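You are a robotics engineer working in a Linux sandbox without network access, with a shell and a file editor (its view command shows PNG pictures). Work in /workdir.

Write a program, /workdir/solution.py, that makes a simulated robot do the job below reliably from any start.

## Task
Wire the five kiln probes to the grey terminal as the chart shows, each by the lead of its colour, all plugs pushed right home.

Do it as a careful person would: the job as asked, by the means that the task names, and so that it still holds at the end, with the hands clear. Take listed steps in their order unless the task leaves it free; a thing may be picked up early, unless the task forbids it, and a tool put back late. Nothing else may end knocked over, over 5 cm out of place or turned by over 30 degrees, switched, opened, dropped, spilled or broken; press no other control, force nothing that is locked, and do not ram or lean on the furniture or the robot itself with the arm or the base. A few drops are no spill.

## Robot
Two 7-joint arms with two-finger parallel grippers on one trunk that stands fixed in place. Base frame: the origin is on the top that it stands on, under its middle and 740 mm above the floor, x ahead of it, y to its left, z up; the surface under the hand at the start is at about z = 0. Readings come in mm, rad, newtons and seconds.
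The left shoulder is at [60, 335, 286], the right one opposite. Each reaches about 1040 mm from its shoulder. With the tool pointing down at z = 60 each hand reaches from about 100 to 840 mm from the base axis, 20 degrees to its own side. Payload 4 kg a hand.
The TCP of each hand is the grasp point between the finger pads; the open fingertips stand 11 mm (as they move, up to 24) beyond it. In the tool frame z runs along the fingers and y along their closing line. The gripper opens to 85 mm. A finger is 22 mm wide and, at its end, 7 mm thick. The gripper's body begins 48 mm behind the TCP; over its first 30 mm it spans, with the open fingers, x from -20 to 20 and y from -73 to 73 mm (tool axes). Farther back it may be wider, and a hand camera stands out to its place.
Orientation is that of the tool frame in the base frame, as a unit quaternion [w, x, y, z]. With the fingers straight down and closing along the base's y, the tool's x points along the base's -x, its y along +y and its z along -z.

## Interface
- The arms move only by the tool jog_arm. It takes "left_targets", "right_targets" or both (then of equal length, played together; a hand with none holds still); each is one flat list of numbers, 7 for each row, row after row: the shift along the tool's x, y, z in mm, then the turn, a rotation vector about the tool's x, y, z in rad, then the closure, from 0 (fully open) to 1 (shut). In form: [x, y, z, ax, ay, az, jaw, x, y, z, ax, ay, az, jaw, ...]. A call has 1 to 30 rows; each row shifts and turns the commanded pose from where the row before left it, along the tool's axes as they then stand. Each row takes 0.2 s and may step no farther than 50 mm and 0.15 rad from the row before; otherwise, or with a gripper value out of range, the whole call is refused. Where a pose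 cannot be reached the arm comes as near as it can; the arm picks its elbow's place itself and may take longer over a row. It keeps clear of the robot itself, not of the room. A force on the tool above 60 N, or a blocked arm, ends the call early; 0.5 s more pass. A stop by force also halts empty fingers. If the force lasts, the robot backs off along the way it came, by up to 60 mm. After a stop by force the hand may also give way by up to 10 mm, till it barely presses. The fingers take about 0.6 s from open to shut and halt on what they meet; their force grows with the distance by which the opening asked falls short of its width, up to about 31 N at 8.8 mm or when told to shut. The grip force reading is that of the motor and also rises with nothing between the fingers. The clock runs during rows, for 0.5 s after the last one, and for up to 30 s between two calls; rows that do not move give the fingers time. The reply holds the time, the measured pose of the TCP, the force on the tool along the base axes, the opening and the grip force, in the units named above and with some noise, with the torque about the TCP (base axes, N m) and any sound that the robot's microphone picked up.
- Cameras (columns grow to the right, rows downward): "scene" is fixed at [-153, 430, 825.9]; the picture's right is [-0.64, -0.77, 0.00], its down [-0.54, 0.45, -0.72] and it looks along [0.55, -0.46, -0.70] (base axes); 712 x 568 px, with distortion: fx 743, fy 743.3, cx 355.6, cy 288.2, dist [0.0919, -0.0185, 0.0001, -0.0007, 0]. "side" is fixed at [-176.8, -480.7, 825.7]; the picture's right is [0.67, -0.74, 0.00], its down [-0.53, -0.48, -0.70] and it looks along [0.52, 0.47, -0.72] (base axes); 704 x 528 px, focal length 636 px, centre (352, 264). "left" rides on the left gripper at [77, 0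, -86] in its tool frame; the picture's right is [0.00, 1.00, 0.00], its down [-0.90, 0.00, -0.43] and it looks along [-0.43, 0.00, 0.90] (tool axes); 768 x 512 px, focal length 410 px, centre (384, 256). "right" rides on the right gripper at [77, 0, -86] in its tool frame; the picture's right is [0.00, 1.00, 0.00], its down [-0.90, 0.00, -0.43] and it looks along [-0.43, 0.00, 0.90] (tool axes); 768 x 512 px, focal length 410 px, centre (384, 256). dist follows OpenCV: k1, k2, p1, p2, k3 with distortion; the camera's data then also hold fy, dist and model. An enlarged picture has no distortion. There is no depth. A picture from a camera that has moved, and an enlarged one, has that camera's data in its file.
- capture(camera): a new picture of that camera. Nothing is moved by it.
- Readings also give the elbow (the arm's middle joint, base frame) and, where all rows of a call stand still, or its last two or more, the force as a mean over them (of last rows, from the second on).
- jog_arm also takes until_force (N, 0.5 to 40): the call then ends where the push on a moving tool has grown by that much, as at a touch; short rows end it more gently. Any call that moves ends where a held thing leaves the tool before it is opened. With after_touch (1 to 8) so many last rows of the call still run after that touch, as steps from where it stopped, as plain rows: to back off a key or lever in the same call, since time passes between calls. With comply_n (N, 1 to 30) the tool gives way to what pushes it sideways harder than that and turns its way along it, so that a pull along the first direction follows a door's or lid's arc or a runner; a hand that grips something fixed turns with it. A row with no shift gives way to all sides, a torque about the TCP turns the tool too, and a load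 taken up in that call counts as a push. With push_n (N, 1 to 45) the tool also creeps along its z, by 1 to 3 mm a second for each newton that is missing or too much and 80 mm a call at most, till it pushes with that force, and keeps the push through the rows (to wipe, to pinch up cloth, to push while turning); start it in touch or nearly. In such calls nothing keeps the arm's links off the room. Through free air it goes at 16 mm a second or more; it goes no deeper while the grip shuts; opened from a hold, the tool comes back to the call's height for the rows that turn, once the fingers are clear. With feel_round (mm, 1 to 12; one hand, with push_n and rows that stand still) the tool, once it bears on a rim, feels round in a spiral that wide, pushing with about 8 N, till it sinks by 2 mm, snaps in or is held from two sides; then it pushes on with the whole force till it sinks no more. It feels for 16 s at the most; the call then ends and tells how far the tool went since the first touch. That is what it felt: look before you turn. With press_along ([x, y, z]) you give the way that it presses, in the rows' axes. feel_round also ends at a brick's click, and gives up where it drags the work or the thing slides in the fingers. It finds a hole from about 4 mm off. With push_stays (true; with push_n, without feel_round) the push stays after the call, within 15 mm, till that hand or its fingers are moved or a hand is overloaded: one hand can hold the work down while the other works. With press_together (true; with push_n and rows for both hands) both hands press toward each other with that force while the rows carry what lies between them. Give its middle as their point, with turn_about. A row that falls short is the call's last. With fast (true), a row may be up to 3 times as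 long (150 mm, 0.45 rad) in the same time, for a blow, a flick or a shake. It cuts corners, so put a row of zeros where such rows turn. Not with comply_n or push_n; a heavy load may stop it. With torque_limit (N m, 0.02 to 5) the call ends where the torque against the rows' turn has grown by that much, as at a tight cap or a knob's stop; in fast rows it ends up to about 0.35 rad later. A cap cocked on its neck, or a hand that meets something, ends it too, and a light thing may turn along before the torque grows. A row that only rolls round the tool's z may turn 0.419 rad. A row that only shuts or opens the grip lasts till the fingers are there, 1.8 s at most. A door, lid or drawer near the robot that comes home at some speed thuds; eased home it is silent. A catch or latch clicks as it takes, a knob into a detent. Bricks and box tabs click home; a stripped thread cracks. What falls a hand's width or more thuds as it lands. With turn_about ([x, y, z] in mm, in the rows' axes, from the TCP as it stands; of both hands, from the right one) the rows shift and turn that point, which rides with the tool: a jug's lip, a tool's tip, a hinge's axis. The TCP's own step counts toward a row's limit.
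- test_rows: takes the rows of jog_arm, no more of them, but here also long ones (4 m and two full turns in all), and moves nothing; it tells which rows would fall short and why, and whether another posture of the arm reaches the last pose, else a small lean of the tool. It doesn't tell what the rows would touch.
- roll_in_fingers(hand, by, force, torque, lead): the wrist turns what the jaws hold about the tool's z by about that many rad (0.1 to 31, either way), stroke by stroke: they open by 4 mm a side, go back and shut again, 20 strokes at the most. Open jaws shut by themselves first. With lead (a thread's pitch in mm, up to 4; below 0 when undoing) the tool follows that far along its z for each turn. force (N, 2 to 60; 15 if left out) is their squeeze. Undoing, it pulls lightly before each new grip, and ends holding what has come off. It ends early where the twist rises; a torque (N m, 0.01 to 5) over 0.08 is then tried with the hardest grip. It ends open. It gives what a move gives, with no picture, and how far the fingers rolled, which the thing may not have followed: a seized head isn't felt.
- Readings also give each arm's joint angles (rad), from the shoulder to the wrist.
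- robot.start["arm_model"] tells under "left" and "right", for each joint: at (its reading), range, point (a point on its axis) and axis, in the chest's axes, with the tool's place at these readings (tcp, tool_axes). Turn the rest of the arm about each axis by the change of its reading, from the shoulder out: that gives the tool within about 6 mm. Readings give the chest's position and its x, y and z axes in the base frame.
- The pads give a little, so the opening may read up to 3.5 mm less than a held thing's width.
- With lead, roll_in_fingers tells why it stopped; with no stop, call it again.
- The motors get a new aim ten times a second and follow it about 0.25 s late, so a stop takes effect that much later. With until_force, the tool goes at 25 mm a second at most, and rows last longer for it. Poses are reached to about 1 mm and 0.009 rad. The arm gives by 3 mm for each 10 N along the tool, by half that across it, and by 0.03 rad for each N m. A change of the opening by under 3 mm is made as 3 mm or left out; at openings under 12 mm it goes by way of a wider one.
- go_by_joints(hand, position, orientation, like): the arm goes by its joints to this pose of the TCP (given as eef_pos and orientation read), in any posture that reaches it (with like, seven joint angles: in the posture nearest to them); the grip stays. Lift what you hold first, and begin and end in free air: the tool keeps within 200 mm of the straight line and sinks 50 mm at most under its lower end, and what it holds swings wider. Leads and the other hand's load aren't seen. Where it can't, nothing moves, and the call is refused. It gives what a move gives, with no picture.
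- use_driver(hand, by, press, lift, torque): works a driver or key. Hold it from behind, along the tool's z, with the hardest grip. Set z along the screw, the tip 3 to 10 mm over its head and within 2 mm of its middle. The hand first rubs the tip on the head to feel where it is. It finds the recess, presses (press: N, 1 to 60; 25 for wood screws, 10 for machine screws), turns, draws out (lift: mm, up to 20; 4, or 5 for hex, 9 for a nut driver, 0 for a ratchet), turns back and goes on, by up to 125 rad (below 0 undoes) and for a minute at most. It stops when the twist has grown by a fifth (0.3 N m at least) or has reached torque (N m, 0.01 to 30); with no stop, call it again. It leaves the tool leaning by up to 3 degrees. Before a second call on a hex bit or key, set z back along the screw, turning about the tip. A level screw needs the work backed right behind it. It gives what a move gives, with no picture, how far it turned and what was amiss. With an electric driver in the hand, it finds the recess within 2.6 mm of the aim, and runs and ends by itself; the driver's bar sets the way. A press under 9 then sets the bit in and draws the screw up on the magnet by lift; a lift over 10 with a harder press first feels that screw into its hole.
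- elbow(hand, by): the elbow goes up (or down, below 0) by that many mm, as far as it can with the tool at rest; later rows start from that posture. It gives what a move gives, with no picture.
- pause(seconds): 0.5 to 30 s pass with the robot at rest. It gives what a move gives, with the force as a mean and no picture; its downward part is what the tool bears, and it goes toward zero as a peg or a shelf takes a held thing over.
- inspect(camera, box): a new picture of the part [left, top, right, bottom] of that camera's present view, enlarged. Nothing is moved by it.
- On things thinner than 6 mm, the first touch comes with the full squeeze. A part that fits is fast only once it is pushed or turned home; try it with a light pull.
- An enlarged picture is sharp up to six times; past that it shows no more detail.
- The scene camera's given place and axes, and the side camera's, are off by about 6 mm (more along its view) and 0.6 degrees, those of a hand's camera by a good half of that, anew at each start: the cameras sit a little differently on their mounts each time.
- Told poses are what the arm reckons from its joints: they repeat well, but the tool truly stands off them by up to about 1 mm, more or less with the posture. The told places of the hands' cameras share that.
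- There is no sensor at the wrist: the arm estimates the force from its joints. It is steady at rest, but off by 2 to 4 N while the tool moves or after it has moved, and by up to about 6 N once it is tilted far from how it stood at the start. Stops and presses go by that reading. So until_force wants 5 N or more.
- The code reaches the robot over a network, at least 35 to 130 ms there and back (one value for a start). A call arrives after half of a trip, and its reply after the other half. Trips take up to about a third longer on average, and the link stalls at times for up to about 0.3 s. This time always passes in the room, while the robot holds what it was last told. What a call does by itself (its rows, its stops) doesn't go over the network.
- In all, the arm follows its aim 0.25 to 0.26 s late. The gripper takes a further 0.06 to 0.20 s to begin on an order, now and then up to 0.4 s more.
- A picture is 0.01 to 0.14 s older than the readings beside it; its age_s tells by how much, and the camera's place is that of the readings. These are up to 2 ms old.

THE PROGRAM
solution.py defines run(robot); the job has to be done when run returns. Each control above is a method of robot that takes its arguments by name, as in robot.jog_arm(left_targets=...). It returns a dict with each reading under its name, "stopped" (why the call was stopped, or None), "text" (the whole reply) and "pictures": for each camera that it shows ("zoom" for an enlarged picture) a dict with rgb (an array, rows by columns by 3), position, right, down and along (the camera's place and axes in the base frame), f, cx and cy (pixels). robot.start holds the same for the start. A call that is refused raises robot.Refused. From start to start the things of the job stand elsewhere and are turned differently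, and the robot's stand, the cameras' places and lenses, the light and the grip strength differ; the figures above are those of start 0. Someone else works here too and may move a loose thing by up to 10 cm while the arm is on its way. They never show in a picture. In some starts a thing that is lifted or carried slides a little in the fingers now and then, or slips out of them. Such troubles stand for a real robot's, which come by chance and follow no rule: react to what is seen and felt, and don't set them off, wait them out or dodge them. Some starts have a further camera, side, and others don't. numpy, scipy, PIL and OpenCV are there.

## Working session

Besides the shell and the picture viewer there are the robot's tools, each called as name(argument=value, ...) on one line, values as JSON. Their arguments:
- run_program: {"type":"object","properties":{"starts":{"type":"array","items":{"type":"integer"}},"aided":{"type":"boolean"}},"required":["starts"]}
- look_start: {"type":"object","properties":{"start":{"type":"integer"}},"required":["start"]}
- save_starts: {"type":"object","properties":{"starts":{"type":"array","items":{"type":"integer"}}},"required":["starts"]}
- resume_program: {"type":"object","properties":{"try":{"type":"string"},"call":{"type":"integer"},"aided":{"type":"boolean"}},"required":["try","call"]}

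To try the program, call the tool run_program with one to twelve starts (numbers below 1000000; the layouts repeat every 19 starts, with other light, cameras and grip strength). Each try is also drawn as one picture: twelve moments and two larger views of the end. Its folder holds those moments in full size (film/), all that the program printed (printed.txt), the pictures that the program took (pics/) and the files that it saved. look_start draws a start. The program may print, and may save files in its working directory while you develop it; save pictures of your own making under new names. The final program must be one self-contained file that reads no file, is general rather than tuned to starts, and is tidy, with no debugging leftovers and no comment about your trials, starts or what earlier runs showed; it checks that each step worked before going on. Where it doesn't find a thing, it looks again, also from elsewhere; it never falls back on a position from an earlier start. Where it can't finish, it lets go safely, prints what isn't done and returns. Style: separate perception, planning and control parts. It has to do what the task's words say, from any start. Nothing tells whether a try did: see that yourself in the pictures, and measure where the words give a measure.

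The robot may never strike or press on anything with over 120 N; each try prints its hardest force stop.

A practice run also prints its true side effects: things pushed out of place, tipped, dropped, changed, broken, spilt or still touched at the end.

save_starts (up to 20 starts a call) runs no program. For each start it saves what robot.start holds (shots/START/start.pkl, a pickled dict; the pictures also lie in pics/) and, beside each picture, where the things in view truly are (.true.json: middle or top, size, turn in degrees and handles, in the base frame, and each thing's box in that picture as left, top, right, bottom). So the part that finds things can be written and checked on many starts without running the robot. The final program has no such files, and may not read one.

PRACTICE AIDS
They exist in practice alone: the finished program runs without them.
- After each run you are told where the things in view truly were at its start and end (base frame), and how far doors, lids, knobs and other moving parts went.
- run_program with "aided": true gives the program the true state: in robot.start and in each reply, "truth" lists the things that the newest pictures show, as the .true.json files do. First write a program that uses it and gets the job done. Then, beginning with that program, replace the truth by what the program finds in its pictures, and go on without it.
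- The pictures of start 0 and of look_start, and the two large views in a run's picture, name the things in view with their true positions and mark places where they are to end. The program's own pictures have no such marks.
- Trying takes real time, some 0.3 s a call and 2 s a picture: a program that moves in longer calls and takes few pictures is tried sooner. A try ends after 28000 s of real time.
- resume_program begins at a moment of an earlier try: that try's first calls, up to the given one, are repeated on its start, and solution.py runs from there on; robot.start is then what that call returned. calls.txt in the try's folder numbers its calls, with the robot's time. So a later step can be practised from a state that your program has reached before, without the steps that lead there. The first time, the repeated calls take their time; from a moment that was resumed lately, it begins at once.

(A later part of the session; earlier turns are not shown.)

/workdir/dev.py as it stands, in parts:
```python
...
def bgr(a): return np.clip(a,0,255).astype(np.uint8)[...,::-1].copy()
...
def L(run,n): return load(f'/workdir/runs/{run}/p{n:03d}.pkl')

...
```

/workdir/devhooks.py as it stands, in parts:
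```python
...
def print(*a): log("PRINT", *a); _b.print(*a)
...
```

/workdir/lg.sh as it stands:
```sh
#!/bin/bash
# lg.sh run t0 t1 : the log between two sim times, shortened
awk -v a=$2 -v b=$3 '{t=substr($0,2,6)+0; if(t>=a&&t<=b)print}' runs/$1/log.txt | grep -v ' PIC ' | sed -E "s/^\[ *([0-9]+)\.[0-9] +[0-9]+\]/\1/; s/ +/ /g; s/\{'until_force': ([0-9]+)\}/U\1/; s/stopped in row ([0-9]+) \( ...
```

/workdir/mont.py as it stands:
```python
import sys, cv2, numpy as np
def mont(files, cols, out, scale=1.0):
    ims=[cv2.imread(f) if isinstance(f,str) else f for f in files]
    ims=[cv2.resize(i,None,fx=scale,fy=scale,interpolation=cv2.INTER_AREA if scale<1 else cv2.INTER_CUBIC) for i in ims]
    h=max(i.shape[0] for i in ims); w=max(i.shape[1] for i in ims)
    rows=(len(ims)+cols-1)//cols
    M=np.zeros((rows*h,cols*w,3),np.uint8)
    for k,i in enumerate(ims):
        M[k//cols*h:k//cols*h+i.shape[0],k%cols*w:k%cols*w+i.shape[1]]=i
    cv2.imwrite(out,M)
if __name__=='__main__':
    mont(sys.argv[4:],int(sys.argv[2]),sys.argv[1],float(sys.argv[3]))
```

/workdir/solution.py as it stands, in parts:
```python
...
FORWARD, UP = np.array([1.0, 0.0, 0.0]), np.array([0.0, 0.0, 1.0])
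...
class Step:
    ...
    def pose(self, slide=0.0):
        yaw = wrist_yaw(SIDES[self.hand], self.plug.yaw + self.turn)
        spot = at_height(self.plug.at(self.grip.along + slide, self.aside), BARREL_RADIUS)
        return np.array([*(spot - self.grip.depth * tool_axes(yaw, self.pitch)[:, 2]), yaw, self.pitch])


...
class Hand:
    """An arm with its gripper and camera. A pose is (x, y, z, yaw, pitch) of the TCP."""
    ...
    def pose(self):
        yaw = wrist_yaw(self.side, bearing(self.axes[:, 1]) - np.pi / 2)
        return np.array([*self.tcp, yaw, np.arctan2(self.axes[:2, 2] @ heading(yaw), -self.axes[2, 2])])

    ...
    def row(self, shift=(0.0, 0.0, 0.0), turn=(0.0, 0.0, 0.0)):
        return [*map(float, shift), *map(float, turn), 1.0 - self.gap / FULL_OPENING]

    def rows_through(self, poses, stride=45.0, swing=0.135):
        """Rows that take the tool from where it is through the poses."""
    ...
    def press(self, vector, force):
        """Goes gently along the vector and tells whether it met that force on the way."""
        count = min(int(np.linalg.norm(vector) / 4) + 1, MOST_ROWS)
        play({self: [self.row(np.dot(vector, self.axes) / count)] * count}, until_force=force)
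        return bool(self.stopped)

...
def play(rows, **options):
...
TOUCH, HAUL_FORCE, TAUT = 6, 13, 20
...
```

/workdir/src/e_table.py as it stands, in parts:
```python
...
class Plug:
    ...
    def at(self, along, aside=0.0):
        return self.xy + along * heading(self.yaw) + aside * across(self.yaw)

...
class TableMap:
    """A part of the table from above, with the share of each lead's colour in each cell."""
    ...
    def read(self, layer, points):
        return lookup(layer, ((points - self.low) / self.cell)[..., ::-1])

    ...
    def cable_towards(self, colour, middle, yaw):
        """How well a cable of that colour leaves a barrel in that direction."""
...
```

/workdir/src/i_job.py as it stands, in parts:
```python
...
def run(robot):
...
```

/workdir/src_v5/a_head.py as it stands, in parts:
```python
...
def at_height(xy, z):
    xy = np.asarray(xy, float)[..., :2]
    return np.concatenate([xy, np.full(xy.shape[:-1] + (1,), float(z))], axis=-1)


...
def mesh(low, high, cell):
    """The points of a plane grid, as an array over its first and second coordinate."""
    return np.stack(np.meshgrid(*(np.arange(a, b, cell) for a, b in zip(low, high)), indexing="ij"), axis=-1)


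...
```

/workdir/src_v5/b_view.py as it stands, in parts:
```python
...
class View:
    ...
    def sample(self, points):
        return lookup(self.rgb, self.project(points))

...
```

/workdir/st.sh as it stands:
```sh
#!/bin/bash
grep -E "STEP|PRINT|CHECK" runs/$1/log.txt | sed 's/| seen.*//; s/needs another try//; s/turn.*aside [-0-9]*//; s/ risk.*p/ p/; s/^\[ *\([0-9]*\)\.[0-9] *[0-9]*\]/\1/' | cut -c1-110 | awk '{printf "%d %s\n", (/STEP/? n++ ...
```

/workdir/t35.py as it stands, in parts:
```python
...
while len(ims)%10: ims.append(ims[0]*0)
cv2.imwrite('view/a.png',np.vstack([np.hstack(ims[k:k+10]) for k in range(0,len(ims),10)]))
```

```bash
cd /workdir && W=170 ./lg.sh 019_start190 725 857 | grep -v test_rows; W=170 ./lg.sh 019_start190 1995 2012 | grep -v test_rows; grep -h "heard" runs/019_*/log.txt | grep -o "heard[^]]*" | sort | uniq -c
```

```text
726 #370 jog r 10 U18 [441.1, -100.3, 66.4] yaw 0.4 pitch -2.4 F [-0.1, -1.5, 0.5] op 14.7 25.9 STOP8 force ['heard: snap']
727 #371 jog r 1 [442.1, -100.0, 67.6] yaw 0.4 pitch -1.9 F [0.2, -0.2, 2.1] op 23.7 0.1 
728 #372 jog r 1 [432.9, -99.9, 66.8] yaw 0.2 pitch -1.9 F [1.2, -0.1, 1.3] op 23.7 0.1 
729 #373 jog r 1 [432.8, -99.7, 66.9] yaw 0.2 pitch -1.9 F [1.1, 0.0, 1.3] op 14.7 25.6 
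732 #374 jog r 9 U30 [443.5, -100.1, 64.3] yaw 0.3 pitch -4.1 F [-0.9, -0.7, 3.7] op 14.7 25.2 STOP9 force 
733 #375 jog r 7 U18 [443.5, -100.1, 64.3] yaw 0.3 pitch -4.1 F [-0.7, 0.2, 1.6] op 14.7 25.6 STOP4 force 
734 #376 jog r 1 [443.6, -100.2, 64.3] yaw 0.3 pitch -4.1 F [-0.3, 0.0, 1.5] op 28.5 0.2 
740 #377 jog r 30 U20 [439.2, -108.6, 165.0] yaw -0.3 pitch -5.6 F [-0.8, -4.4, -7.3] op 28.8 1.4 STOP17 the force on the tool change 
748 #378 jog r 27 U20 [390.6, -106.6, 119.1] yaw -179.9 pitch -0.6 F [-0.2, -0.2, 0.4] op 27.9 0.3 
753 #379 jog r 30 U20 [392.0, -106.1, 206.4] yaw -179.4 pitch -0.7 F [2.2, 0.6, -10.3] op 28.5 0.6 STOP19 the force on the tool change 
760 #380 jog r 15 U20 [389.4, -106.1, 118.5] yaw -90.3 pitch 0.1 F [-1.0, -0.2, 0.3] op 27.9 0.1 
764 #381 jog r 30 U20 [388.0, -104.1, 185.8] yaw -89.8 pitch 0.7 F [0.6, 4.1, -8.5] op 27.9 0.0 STOP16 the force on the tool change 
770 #382 jog r 15 U20 [391.6, -105.4, 118.0] yaw -0.3 pitch 0.3 F [1.0, -0.9, -0.4] op 27.9 0.2 
773 #383 jog r 30 U20 [390.2, -111.0, 171.5] yaw -1.3 pitch -0.7 F [0.9, -2.5, -10.0] op 27.9 0.3 STOP13 the force on the tool change 
781 #384 jog r 27 U20 [390.5, -109.7, 118.4] yaw -179.8 pitch -0.2 F [0.6, -0.1, 0.1] op 27.9 0.5 
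784 #385 jog l 25 [420.0, 200.1, 380.6] yaw 0.1 pitch -22.1 F [0.7, 1.0, -0.5] op 85.2 0.1 STOP12 the force on the tool passed 
784 #385 jog r 25 [397.5, -142.8, 202.9] yaw -109.2 pitch -9.1 F [-0.8, -0.4, 1.9] op 27.9 0.0 STOP12 the force on the tool passed 
788 #386 jog r 16 [419.1, -199.2, 376.8] yaw -0.2 pitch -22.4 F [-0.2, 0.7, 1.8] op 27.9 0.0 
789 #387 jog l 1 [420.1, 200.2, 380.5] yaw 0.2 pitch -22.1 F [0.9, 0.9, -0.7] op 85.2 0.1 
789 #387 jog r 1 [418.9, -198.8, 376.9] yaw -0.2 pitch -22.5 F [-0.6, 0.0, 2.0] op 85.2 0.0 
789 STEP left blue barrel at [244. 126.] yaw 94 turn 0 pitch 0 aside 0 -> [456. -49.] cost 0.64 risk 0.00 p098 
793 #391 jog l 13 [244.3, 106.2, 129.7] yaw 93.8 pitch 0.2 F [0.7, -1.1, -0.7] op 85.2 0.0 
793 #391 jog r 13 [499.2, -459.5, 380.0] yaw -57.6 pitch 0.1 F [0.5, -0.9, 1.0] op 85.2 0.0 
793 CLOSE [242.83 129.68] yaw 93 score 1.00 
795 #393 jog l 4 [244.4, 109.6, 45.6] yaw 92.8 pitch -0.3 F [0.6, 1.5, -0.7] op 24.0 0.0 
796 #394 jog l 5 U6 [243.9, 109.8, 26.3] yaw 92.6 pitch -0.2 F [-0.5, 1.0, -1.2] op 24.0 0.0 
797 #395 jog l 1 [243.9, 109.8, 26.3] yaw 92.6 pitch -0.2 F [-0.5, 0.9, -1.1] op 14.7 25.9 
803 #396 jog l 6 U20 [246.2, 73.9, 131.0] yaw 93.2 pitch 0.2 F [0.7, 0.7, -1.4] op 14.7 25.8 
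814 #397 jog l 16 U20 [391.6, -48.7, 67.6] yaw 0.2 pitch 0.1 F [-1.0, -0.6, 0.5] op 14.7 25.3 
814 HOLD 20.5 19.0 -0.5 sup 0.54 prior 19.9 18.8 p100
814 MOUTH [462.43 -49.67] was [456.18 -49.42] 
815 #399 jog l 2 [406.3, -49.1, 68.9] yaw 0.3 pitch -0.0 F [-1.1, 0.0, -0.1] op 14.7 25.6 
817 #400 jog l 5 U15 [421.1, -49.8, 69.3] yaw -0.2 pitch -0.2 F [-1.8, 0.8, -3.6] op 14.7 26.4 
820 #401 jog l 14 U25 [444.0, -49.9, 67.9] yaw -0.5 pitch -2.1 F [-2.2, 0.1, -1.6] op 14.7 26.3 STOP12 force 
821 #402 jog l 8 U18 [444.0, -49.9, 68.0] yaw -0.5 pitch -2.4 F [-2.3, 0.4, -1.9] op 14.7 25.3 STOP5 force 
822 #403 jog l 1 [443.9, -48.5, 67.3] yaw -0.5 pitch -2.0 F [-1.2, 1.5, -1.9] op 24.0 0.0 
823 #404 jog l 1 [439.9, -49.6, 68.4] yaw -0.5 pitch -1.8 F [1.0, -0.5, -1.8] op 24.3 0.0 
824 #405 jog l 1 [440.0, -49.6, 67.2] yaw -0.4 pitch -1.9 F [1.2, -1.0, -1.3] op 14.7 25.7 
826 #406 jog l 9 U30 [442.8, -49.8, 66.6] yaw -0.8 pitch -3.9 F [-1.7, 1.0, -1.3] op 14.7 25.8 STOP7 force 
827 #407 jog l 8 U18 [442.9, -49.8, 66.6] yaw -1.1 pitch -4.3 F [-0.9, -0.5, -1.9] op 14.7 25.9 STOP5 force 
828 #408 jog l 1 [442.8, -49.7, 66.5] yaw -1.1 pitch -3.7 F [-0.7, 0.9, -1.6] op 24.0 0.1 
829 #409 jog l 1 [439.2, -49.7, 66.3] yaw -1.1 pitch -3.7 F [-0.1, 0.5, -1.7] op 24.3 0.0 
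830 #410 jog l 1 [439.3, -49.7, 66.4] yaw -1.0 pitch -3.7 F [0.0, 0.6, -1.5] op 14.7 25.8 
832 #411 jog l 9 U35 [441.6, -50.0, 65.9] yaw -1.4 pitch -5.9 F [-2.4, 0.8, -0.9] op 14.7 25.4 STOP8 force 
834 #412 jog l 9 U18 [441.7, -50.0, 66.0] yaw -1.5 pitch -6.2 F [-1.8, 0.3, -1.8] op 14.7 25.8 STOP5 force 
835 #413 jog l 1 [441.5, -49.8, 66.0] yaw -1.4 pitch -5.7 F [-1.5, 0.8, -2.5] op 23.1 0.0 
835 #414 jog l 1 [440.2, -50.0, 65.8] yaw -1.4 pitch -5.7 F [-0.1, -0.2, -1.6] op 23.7 0.0 
836 #415 jog l 1 [440.1, -50.0, 65.8] yaw -1.4 pitch -5.7 F [-0.3, -0.3, -1.6] op 14.7 25.6 
837 #416 jog l 3 [395.2, -50.0, 65.9] yaw -1.5 pitch -5.6 F [2.2, -0.1, -1.7] op 14.7 26.1 
837 PLACE [207. 90.33] yaw 93
853 #418 jog l 20 U20 [207.6, 71.0, 48.0] yaw 93.2 pitch 0.1 F [0.5, 0.4, -0.4] op 14.7 25.3 
855 #419 jog l 6 U6 [207.4, 70.2, 27.1] yaw 93.2 pitch 0.0 F [-1.0, -0.3, -0.2] op 14.7 26.0 
856 #420 jog l 1 [207.4, 70.2, 27.0] yaw 93.2 pitch 0.0 F [-1.0, -0.5, -0.1] op 24.3 0.0 
856 PRINT The blue plug needs another try: it didn't snap home.
1996 #926 jog l 14 U25 [448.2, -49.8, 65.1] yaw -0.2 pitch 4.2 F [-1.5, 1.1, -0.5] op 14.7 25.8 STOP13 force ['heard: snap']
1998 #927 jog l 7 U18 [448.3, -49.9, 65.3] yaw -0.3 pitch 3.8 F [-1.4, 0.9, -1.2] op 14.7 26.1 STOP5 force 
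1999 #928 jog l 1 [448.2, -49.7, 65.1] yaw -0.3 pitch 4.4 F [-0.5, 1.3, -1.5] op 24.3 0.2 
2000 #929 jog l 1 [439.5, -50.0, 65.3] yaw -0.2 pitch 4.4 F [0.4, 0.4, -1.8] op 24.3 0.1 
2001 #930 jog l 1 [439.4, -49.7, 65.3] yaw -0.2 pitch 4.2 F [0.3, 0.3, -1.8] op 14.7 25.4 
2003 #931 jog l 9 U30 [447.2, -49.9, 63.4] yaw -0.2 pitch 2.6 F [-1.9, 0.5, -1.2] op 14.7 26.5 STOP8 force 
2004 #932 jog l 7 U18 [447.2, -50.0, 63.4] yaw -0.2 pitch 2.6 F [-1.9, 0.3, -2.2] op 14.7 26.3 STOP4 force 
2005 #933 jog l 1 [447.3, -50.0, 63.5] yaw -0.2 pitch 2.6 F [-0.6, -0.5, -2.0] op 28.5 0.0 
     60 heard: snap'
      2 heard: thud'
```

```bash
cd /workdir && grep -B25 "snap home" runs/019_start191/log.txt | grep HOLD; grep -B25 "snap home" runs/019_start204/log.txt | grep "HOLD\|MOUTH"; grep HOLD runs/019_start190/log.txt | awk '{printf "%s ", $NF}'; cat > t30.py <<'E'
from dev import *
import sys
ims=[]
for a in sys.argv[1:]:
    if '_' in a: run=a; continue
    im=cv2.resize(bgr((L(run,int(a)).rgb/255)**0.7*255),(600,400)); cv2.putText(im,run[4:]+' '+a,(4,20),0,.6,(255,0,255)); ims.append(im)
while len(ims)%3: ims.append(ims[0]*0)
cv2.imwrite('view/a.png',np.vstack([np.hstack(ims[k:k+3]) for k in range(0,len(ims),3)]))
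E
```

```text
[ 345.5   639] HOLD 20.2 18.8 -3.0 sup 0.46 prior 19.7 19.6 p046
[ 279.4   538] HOLD 19.7 19.6 -0.0 sup 0.51 prior 20.3 19.1 p038
[ 279.4   538] MOUTH [460.79 249.7 ] was [459.54 251.39] 
p013 p017 p024 p028 p032 p039 p046 p056 p096 p100 p104 p108 p112 p116 p126 p136 p140 p144 p154 p161 p177 p184 p191 
```

```bash
cd /workdir && python3 t30.py 019_start191 46 019_start204 38 019_start190 100 104 112 177 46 56 96
```

```text
(no output)
```

View /workdir/view/a.png

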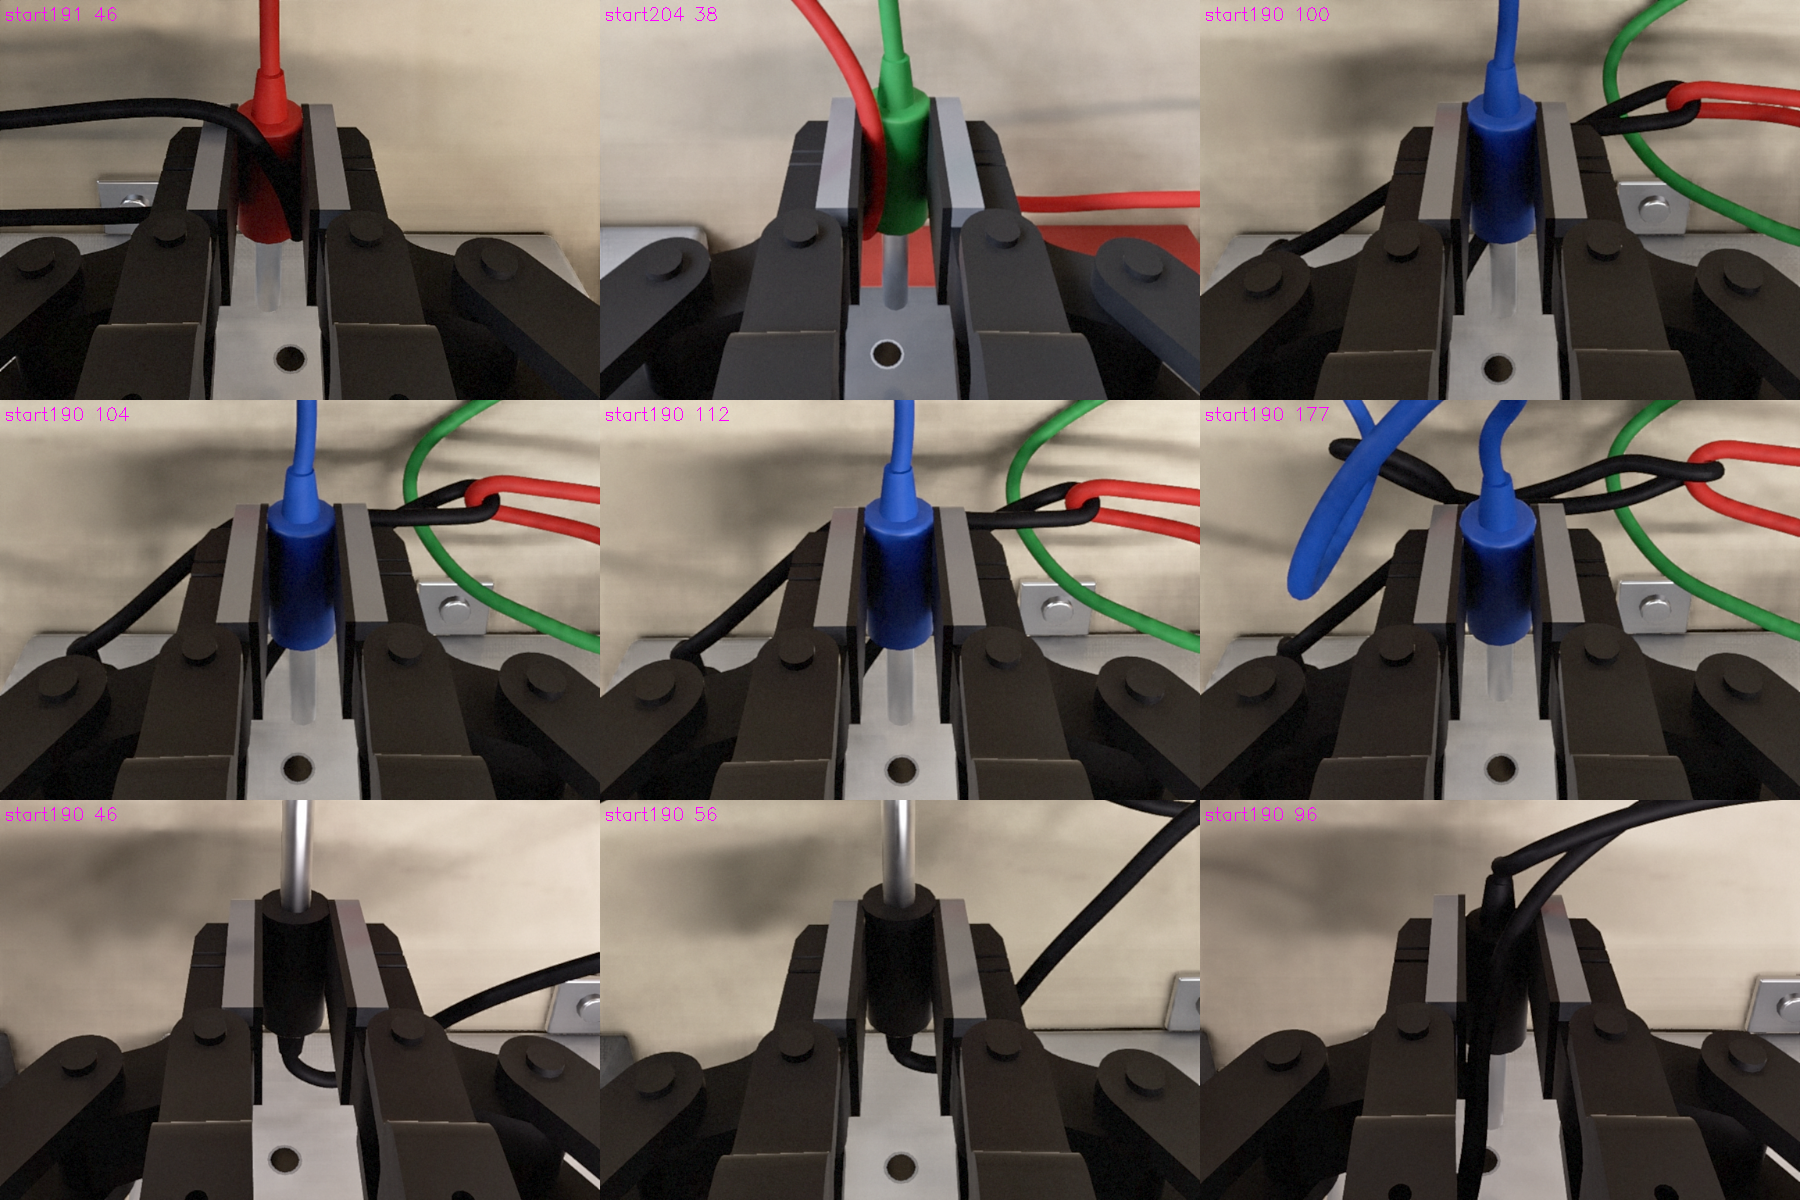

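```bash
cd /workdir && grep -E "CLOSE|HOLD|STEP" runs/019_start190/log.txt | awk '{t=substr($0,2,6)+0; if (t>380 && t<740) print}' | sed 's/turn.*aside [-0-9]*//; s/| seen.*black/| black/' | cut -c1-150; cat > t36.py <<'E'
from dev import *
import sys
run=sys.argv[1]; ims=[]
for a in sys.argv[2:]:
    n,x,y=map(float,a.split(',')); c=np.array([x,y]); v=L(run,int(n)); t=TableMap(v,c-100,c+100,0.5)
    P=[p for p in t.plugs if p.colour=='black']
    pts=at_height(mesh(c-90,c+90,0.5),7.5)
    im=bgr(v.sample(pts))[::-1,::-1].copy(); b=bgr(np.repeat(t.read(t.shares['black'],pts[...,:2])[...,None]*255,3,-1))[::-1,::-1]
    q=lambda p:(int((c[1]+90-p[1])*2),int((c[0]+90-p[0])*2))
    for p in P:
        cv2.arrowedLine(im,q(p.middle),q(p.at(10)),(255,0,255),1)
        print(n,p.xy.round(),round(np.degrees(p.yaw)),round(p.score,2),[round(float(t.cable_towards('black',p.middle,p.yaw+k)),2) for k in (0,np.pi)])
    cv2.putText(im,str(int(n)),(4,20),0,.6,(255,0,255)); ims.append(np.vstack([im,b]))
cv2.imwrite('view/a.png',np.hstack(ims))
E
python3 t36.py 019_start190 45,208,80 55,370,-90 68,305,-100 71,305,-100 92,305,-100
```

```text
[ 383.9   715] STEP left black barrel at [307. 181.] yaw 127  -> [ 456. -100.] cost 2.96 risk 4.33 p041 | black(307,181,127;0.9)
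[ 389.0   720] CLOSE [305.06 183.81] yaw 127 score 0.97 
[ 436.3   826] STEP right black barrel at [208.  69.] yaw -98  -> [ 456. -100.] cost -0.25 risk 0.00 p044 | black(208,69,-98;0.9)
[ 440.6   829] CLOSE [210.48  67.72] yaw -100 score 0.41 
[ 465.2   880] HOLD 20.0 20.4 -0.6 sup 0.36 prior 19.9 20.0 p046
[ 500.1   928] STEP left black barrel at [381. -81.] yaw 34  -> [ 456. -100.] cost -2.03 risk 0.00 p054 | black(381,-81,34;0.6)
[ 503.5   931] CLOSE [384.25 -81.13] yaw 38 score 0.90 
[ 518.4   963] HOLD 18.7 19.3 -0.7 sup 0.38 prior 20.5 19.5 p056
[ 553.2  1018] STEP right black ends at [ 378. -106.] yaw 3  -> None cost -1.48 risk 0.00 p064 | black(378,-106,3;0.8)
[ 558.1  1022] CLOSE [ 373.72 -104.06] yaw 4 score 0.75 
[ 592.4  1113] STEP right black ends at [305. -81.] yaw 83  -> None cost 1.19 risk 0.00 p067 | black(305,-81,83;0.7)
[ 595.7  1116] CLOSE none p068 black(302,-115,-106;0.8)
[ 598.0  1123] STEP right black barrel at [ 302. -115.] yaw -106  -> [456. -99.] cost 0.96 risk 0.00 p070 | black(302,-115,-106;0.8)
[ 602.4  1127] CLOSE none p071 black(308,-86,78;0.7) black(294,-63,-84;0.4)
[ 606.2  1135] STEP left black ends at [308. -86.] yaw 78  -> None cost 1.29 risk 0.00 p073 | black(308,-86,78;0.7)
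[ 609.8  1139] CLOSE none p074 black(304,-114,-105;0.4)
[ 612.7  1145] STEP right black barrel at [ 304. -114.] yaw -105  -> [456. -99.] cost 1.42 risk 0.01 p076 | black(304,-114,-105;0.4)
[ 617.1  1149] CLOSE none p077 black(309,-87,75;0.6) black(293,-63,-83;0.4)
[ 620.8  1157] STEP right black ends at [309. -87.] yaw 75  -> None cost 1.66 risk 0.00 p079 | black(309,-87,75;0.6)
[ 624.8  1160] CLOSE none p080 black(302,-113,-107;0.8)
[ 627.9  1167] STEP left black ends at [ 302. -113.] yaw -107  -> None cost 1.75 risk 0.00 p082 | black(302,-113,-107;0.8)
[ 631.6  1171] CLOSE none p083 black(313,-84,74;0.7)
[ 634.5  1179] STEP left black barrel at [313. -84.] yaw 74  -> [456. -99.] cost 1.66 risk 0.01 p085 | black(313,-84,74;0.7)
[ 638.0  1183] CLOSE none p086 black(300,-136,-99;0.6)
[ 640.9  1190] STEP right black barrel at [ 300. -136.] yaw -99  -> [456. -99.] cost 1.87 risk 0.00 p088 | black(300,-136,-99;0.6)
[ 645.2  1194] CLOSE none p089 black(309,-87,75;0.5)
[ 649.7  1202] STEP right black neck at [309. -87.] yaw 75  -> None cost 1.88 risk 0.04 p091 | black(309,-87,75;0.5)
[ 654.0  1206] CLOSE [307.11 -84.18] yaw 81 score 0.74 
[ 689.4  1272] STEP right black barrel at [ 306. -130.] yaw -114  -> [456. -99.] cost 2.29 risk 0.00 p094 | black(306,-130,-114;0.8)
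[ 693.9  1276] CLOSE [ 310.72 -128.16] yaw -112 score 0.83 
[ 710.0  1321] HOLD 23.7 18.6 2.0 sup 0.36 prior 20.4 18.8 p096
45.0 [211.  68.] -100 0.38 [-1.04, -1.04]
55.0 [384. -81.] 38 0.92 [-1.35, -0.64]
55.0 [329. -42.] 151 0.35 [-0.98, 0.07]
68.0 [ 302. -115.] -106 0.81 [-0.97, -0.18]
71.0 [308. -86.] 78 0.72 [-1.09, -0.65]
71.0 [293. -63.] -88 0.45 [-1.28, -0.49]
92.0 [308. -85.] 78 0.73 [-1.18, -0.8]
```

View /workdir/view/a.png

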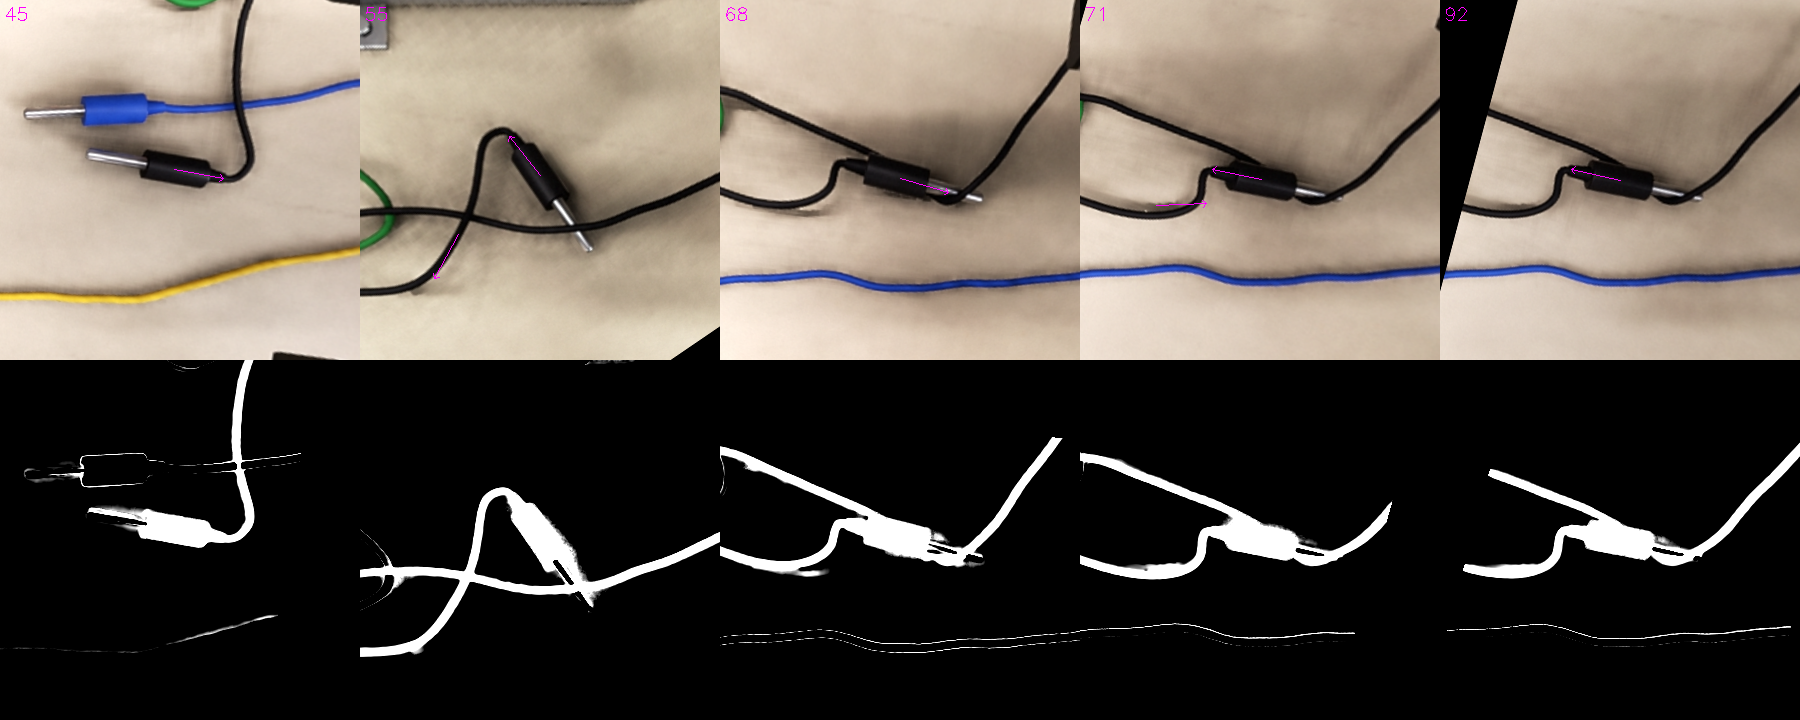

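```bash
cd /workdir && cat x_snag.py | head -40; cat > x_jam.py <<'E'


def run(robot):
    name = "right"
    hand = Hand.__new__(Hand); hand.robot, hand.name, hand.side, hand.gap = robot, name, -1.0, 28
    last = {}
    rd = hand.read
    def read(r):
        rd(r); last["r"] = r
    hand.read = read
    read(robot.start)
    def show(tag):
        r = last["r"]
        print(tag, hand.tcp, np.degrees(hand.pose[3:]).round(), "F", r[name + "_force"], "op", hand.opening, (hand.stopped or "")[:30])
    def snap(tag):
        ims = [robot.capture(camera=name)["pictures"][name]["rgb"]]
        for cam in ("scene", "side"):
            if cam in robot.start["pictures"] or cam == "scene":
                try: p = robot.capture(camera=cam)["pictures"][cam]
                except robot.Refused: continue
                d = hand.tcp - p["position"]; z = d @ p["along"]
                u, v = p["cx"] + p["f"] * (d @ p["right"]) / z, p["cy"] + p["f"] * (d @ p["down"]) / z
                ims.append(robot.inspect(camera=cam, box=[int(u - 55), int(v - 55), int(u + 55), int(v + 55)])["pictures"]["zoom"]["rgb"])
        ims = [cv2.resize(i, (i.shape[1] * 512 // i.shape[0], 512)) for i in ims]
        cv2.imwrite(f"my_{tag}.png", ((np.hstack(ims) / 255) ** 0.7 * 255).astype(np.uint8)[..., ::-1])
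    show("start")
    exec(PLAN)

PLAN = '''
snap("a")
hand.press(200 * UP, 12); show("up"); snap("b")
'''
E
cat src/[a-y]_*.py x_jam.py > solution.py; sed -n '375,378p' runs/019_start190/calls.txt
```

```text
def run(robot):
    class M:
        def __init__(s, *a): pass
    global Mount
    real = Mount
    Mount = M
    robot.start = dict(robot.start); robot.start["pictures"] = {"left": None, "right": None}
    job = Job(robot)
    Mount = real
    class R: face = 360.0
    hand = job.hands["right"]; hand.gap = 18
    withdraw(hand, R)
    job.stand(320, 0, 200, 380, -22)
375 733.6 s jog_arm
376 734.6 s jog_arm
377 740.1 s jog_arm
378 748.5 s jog_arm
```

resume_program(try="019_start190", call=376)

```text
start 190: the program ran to its end; ended at 740 s after 7 calls; force stops 0; side effects: kiln black lead is still touched; picture: runs/020_start190/film.png
truly, at the start (base frame, mm): red lead middle [337.0, -18.0, 3.0]; red plug middle [333.0, 242.0, 7.0], turned 1.0 degrees; red plug middle [339.0, -277.0, 7.0], turned -180.0 degrees; yellow lead middle [165.0, -3.0, 3.0]; yellow plug middle [143.0, 256.0, 7.0], turned -176.0 degrees; yellow plug middle [188.0, -262.0, 7.0], turned 5.0 degrees; green lead middle [295.0, -13.0, 3.0]; green plug middle [288.0, 247.0, 7.0], turned -179.0 degrees; green plug middle [302.0, -273.0, 7.0], turned 2.0 degrees; black lead middle [417.0, -31.0, 3.0]; black plug middle [425.0, 229.0, 7.0], turned 178.0 degrees; black plug middle [412.0, -291.0, 7.0], turned -1.0 degrees; blue lead middle [267.0, -135.0, 3.0]; blue plug middle [242.0, 123.0, 7.0], turned 6.0 degrees; blue plug middle [291.0, -394.0, 7.0], turned -175.0 degrees; wiring chart middle [715.0, -57.0, 133.0], turned -90.0 degrees
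truly, at the end (base frame, mm): red lead middle [404.0, 143.0, 68.0]; red plug middle [454.0, 350.0, 50.0], turned -89.0 degrees; red plug middle [455.0, 50.0, 50.0], turned -92.0 degrees; yellow lead middle [165.0, -3.0, 3.0]; yellow plug middle [143.0, 256.0, 7.0], turned -176.0 degrees; yellow plug middle [188.0, -262.0, 7.0], turned 5.0 degrees; green lead middle [372.0, 77.0, 34.0]; green plug middle [455.0, 200.0, 50.0], turned 90.0 degrees; green plug middle [455.0, 100.0, 50.0], turned 91.0 degrees; black lead middle [421.0, -101.0, 107.0]; black plug middle [455.0, -100.0, 50.0], turned -91.0 degrees; black plug middle [454.0, -214.0, 51.0], turned -81.0 degrees; blue lead middle [262.0, -136.0, 3.0]; blue plug middle [243.0, 124.0, 8.0], turned 10.0 degrees; blue plug middle [292.0, -394.0, 8.0], turned 165.0 degrees; wiring chart middle [715.0, -57.0, 133.0], turned -90.0 degrees
start [ 443.5 -100.4   64.4] [ 0. -4.] F [-0.3, 0.0, 1.5] op 28.5 
up [ 439.1 -105.4  160.2] [-0. -5.] F [-1.4, -3.1, -4.3] op 28.8 stopped in row 17 (right hand)
```

```bash
cd /workdir && python3 -c "
import cv2,numpy as np
cv2.imwrite('view/a.png',np.vstack([cv2.imread('runs/020_start190/my_%s.png'%k) for k in 'ab']))"
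```

```text
(no output)
```

View /workdir/view/a.png

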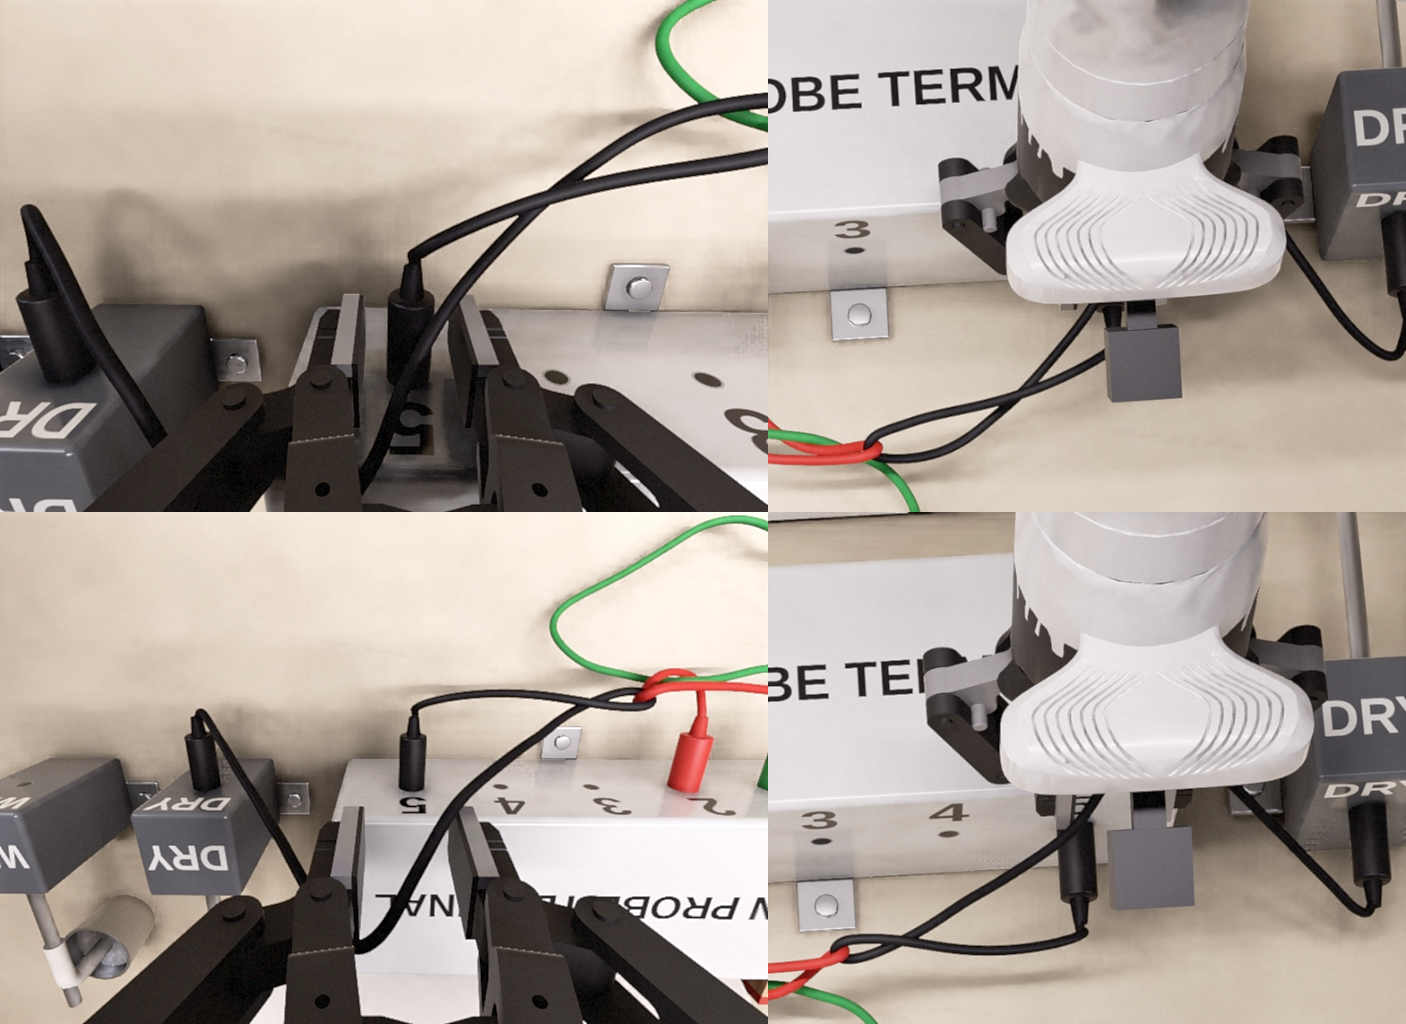

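```bash
cd /workdir && python3 - <<'E'
s=open('x_jam.py').read().split("PLAN = ")[0]
open('x_jam.py','w').write(s+"""PLAN = '''
hand.press(200 * UP, 20); show("up")
for k, roll in enumerate((-0.6, 0.6)):
    play({hand: hand.rows_through([(390, hand.tcp[1], 125, hand.pose[3], 0)])}, until_force=TAUT); show("slack")
    hand.gap = 85
    play({hand: [hand.row(turn=(roll / 5, 0, 0))] * 5}, until_force=TAUT); show("rolled")
    s = hand.press((290 - hand.tcp[2]) * UP, 20); show("up"); snap("ab"[k])
    if not s: break
'''
""")
E
cat src/[a-y]_*.py x_jam.py > solution.py
```

```text
(no output)
```

resume_program(try="019_start190", call=376)

```text
start 190: the program ran to its end; ended at 752 s after 7 calls; force stops 0; side effects: none; picture: runs/021_start190/film.png
truly, at the start (base frame, mm): red lead middle [337.0, -18.0, 3.0]; red plug middle [333.0, 242.0, 7.0], turned 1.0 degrees; red plug middle [339.0, -277.0, 7.0], turned -180.0 degrees; yellow lead middle [165.0, -3.0, 3.0]; yellow plug middle [143.0, 256.0, 7.0], turned -176.0 degrees; yellow plug middle [188.0, -262.0, 7.0], turned 5.0 degrees; green lead middle [295.0, -13.0, 3.0]; green plug middle [288.0, 247.0, 7.0], turned -179.0 degrees; green plug middle [302.0, -273.0, 7.0], turned 2.0 degrees; black lead middle [417.0, -31.0, 3.0]; black plug middle [425.0, 229.0, 7.0], turned 178.0 degrees; black plug middle [412.0, -291.0, 7.0], turned -1.0 degrees; blue lead middle [267.0, -135.0, 3.0]; blue plug middle [242.0, 123.0, 7.0], turned 6.0 degrees; blue plug middle [291.0, -394.0, 7.0], turned -175.0 degrees; wiring chart middle [715.0, -57.0, 133.0], turned -90.0 degrees
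truly, at the end (base frame, mm): red lead middle [391.0, 144.0, 58.0]; red plug middle [454.0, 350.0, 50.0], turned -89.0 degrees; red plug middle [455.0, 50.0, 50.0], turned -92.0 degrees; yellow lead middle [165.0, -3.0, 3.0]; yellow plug middle [143.0, 256.0, 7.0], turned -176.0 degrees; yellow plug middle [188.0, -262.0, 7.0], turned 5.0 degrees; green lead middle [363.0, 81.0, 31.0]; green plug middle [455.0, 200.0, 50.0], turned 90.0 degrees; green plug middle [455.0, 100.0, 50.0], turned 91.0 degrees; black lead middle [403.0, -99.0, 90.0]; black plug middle [455.0, -100.0, 50.0], turned -91.0 degrees; black plug middle [454.0, -215.0, 50.0], turned -89.0 degrees; blue lead middle [262.0, -136.0, 3.0]; blue plug middle [243.0, 124.0, 8.0], turned 10.0 degrees; blue plug middle [292.0, -394.0, 8.0], turned 165.0 degrees; wiring chart middle [715.0, -57.0, 133.0], turned -90.0 degrees
start [ 443.5 -100.4   64.4] [ 0. -4.] F [-0.3, 0.0, 1.5] op 28.5 
up [ 438.  -108.7  165.1] [-0. -5.] F [-2.2, -3.6, -6.8] op 28.8 stopped in row 19 (right hand)
slack [ 390.8 -106.1  129.5] [-0.  0.] F [1.2, -1.3, 1.4] op 27.9 
rolled [ 391.9 -106.   128.8] [0. 1.] F [0.2, -1.3, 1.3] op 85.2 
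up [ 393.8 -106.5  288.8] [0. 1.] F [0.7, -0.7, 1.5] op 85.2
```

```bash
cd /workdir && sed -i 's/enumerate((-0.6, 0.6))/enumerate((0.0, 0.6, -0.6))/; s/"ab"\[k\]/"abc"[k]/' x_jam.py && cat src/[a-y]_*.py x_jam.py > solution.py
```

```text
(no output)
```

resume_program(try="019_start190", call=376)

```text
start 190: the program ran to its end; ended at 752 s after 7 calls; force stops 0; side effects: none; picture: runs/022_start190/film.png
truly, at the start (base frame, mm): red lead middle [337.0, -18.0, 3.0]; red plug middle [333.0, 242.0, 7.0], turned 1.0 degrees; red plug middle [339.0, -277.0, 7.0], turned -180.0 degrees; yellow lead middle [165.0, -3.0, 3.0]; yellow plug middle [143.0, 256.0, 7.0], turned -176.0 degrees; yellow plug middle [188.0, -262.0, 7.0], turned 5.0 degrees; green lead middle [295.0, -13.0, 3.0]; green plug middle [288.0, 247.0, 7.0], turned -179.0 degrees; green plug middle [302.0, -273.0, 7.0], turned 2.0 degrees; black lead middle [417.0, -31.0, 3.0]; black plug middle [425.0, 229.0, 7.0], turned 178.0 degrees; black plug middle [412.0, -291.0, 7.0], turned -1.0 degrees; blue lead middle [267.0, -135.0, 3.0]; blue plug middle [242.0, 123.0, 7.0], turned 6.0 degrees; blue plug middle [291.0, -394.0, 7.0], turned -175.0 degrees; wiring chart middle [715.0, -57.0, 133.0], turned -90.0 degrees
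truly, at the end (base frame, mm): red lead middle [391.0, 144.0, 58.0]; red plug middle [454.0, 350.0, 50.0], turned -89.0 degrees; red plug middle [455.0, 50.0, 50.0], turned -92.0 degrees; yellow lead middle [165.0, -3.0, 3.0]; yellow plug middle [143.0, 256.0, 7.0], turned -176.0 degrees; yellow plug middle [188.0, -262.0, 7.0], turned 5.0 degrees; green lead middle [363.0, 81.0, 31.0]; green plug middle [455.0, 200.0, 50.0], turned 90.0 degrees; green plug middle [455.0, 100.0, 50.0], turned 91.0 degrees; black lead middle [403.0, -99.0, 90.0]; black plug middle [455.0, -100.0, 50.0], turned -91.0 degrees; black plug middle [454.0, -215.0, 50.0], turned -88.0 degrees; blue lead middle [262.0, -136.0, 3.0]; blue plug middle [243.0, 124.0, 8.0], turned 10.0 degrees; blue plug middle [292.0, -394.0, 8.0], turned 165.0 degrees; wiring chart middle [715.0, -57.0, 133.0], turned -90.0 degrees
start [ 443.5 -100.4   64.4] [ 0. -4.] F [-0.3, 0.0, 1.5] op 28.5 
up [ 438.  -108.7  165.1] [-0. -5.] F [-2.2, -3.6, -6.8] op 28.8 stopped in row 19 (right hand)
slack [ 390.8 -106.1  129.5] [-0.  0.] F [1.2, -1.3, 1.4] op 27.9 
rolled [ 390.9 -106.2  129.5] [-0.  0.] F [1.2, -1.0, 1.3] op 85.2 
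up [ 390.6 -105.8  288.7] [-0.  0.] F [0.1, -0.9, 0.4] op 85.2
```

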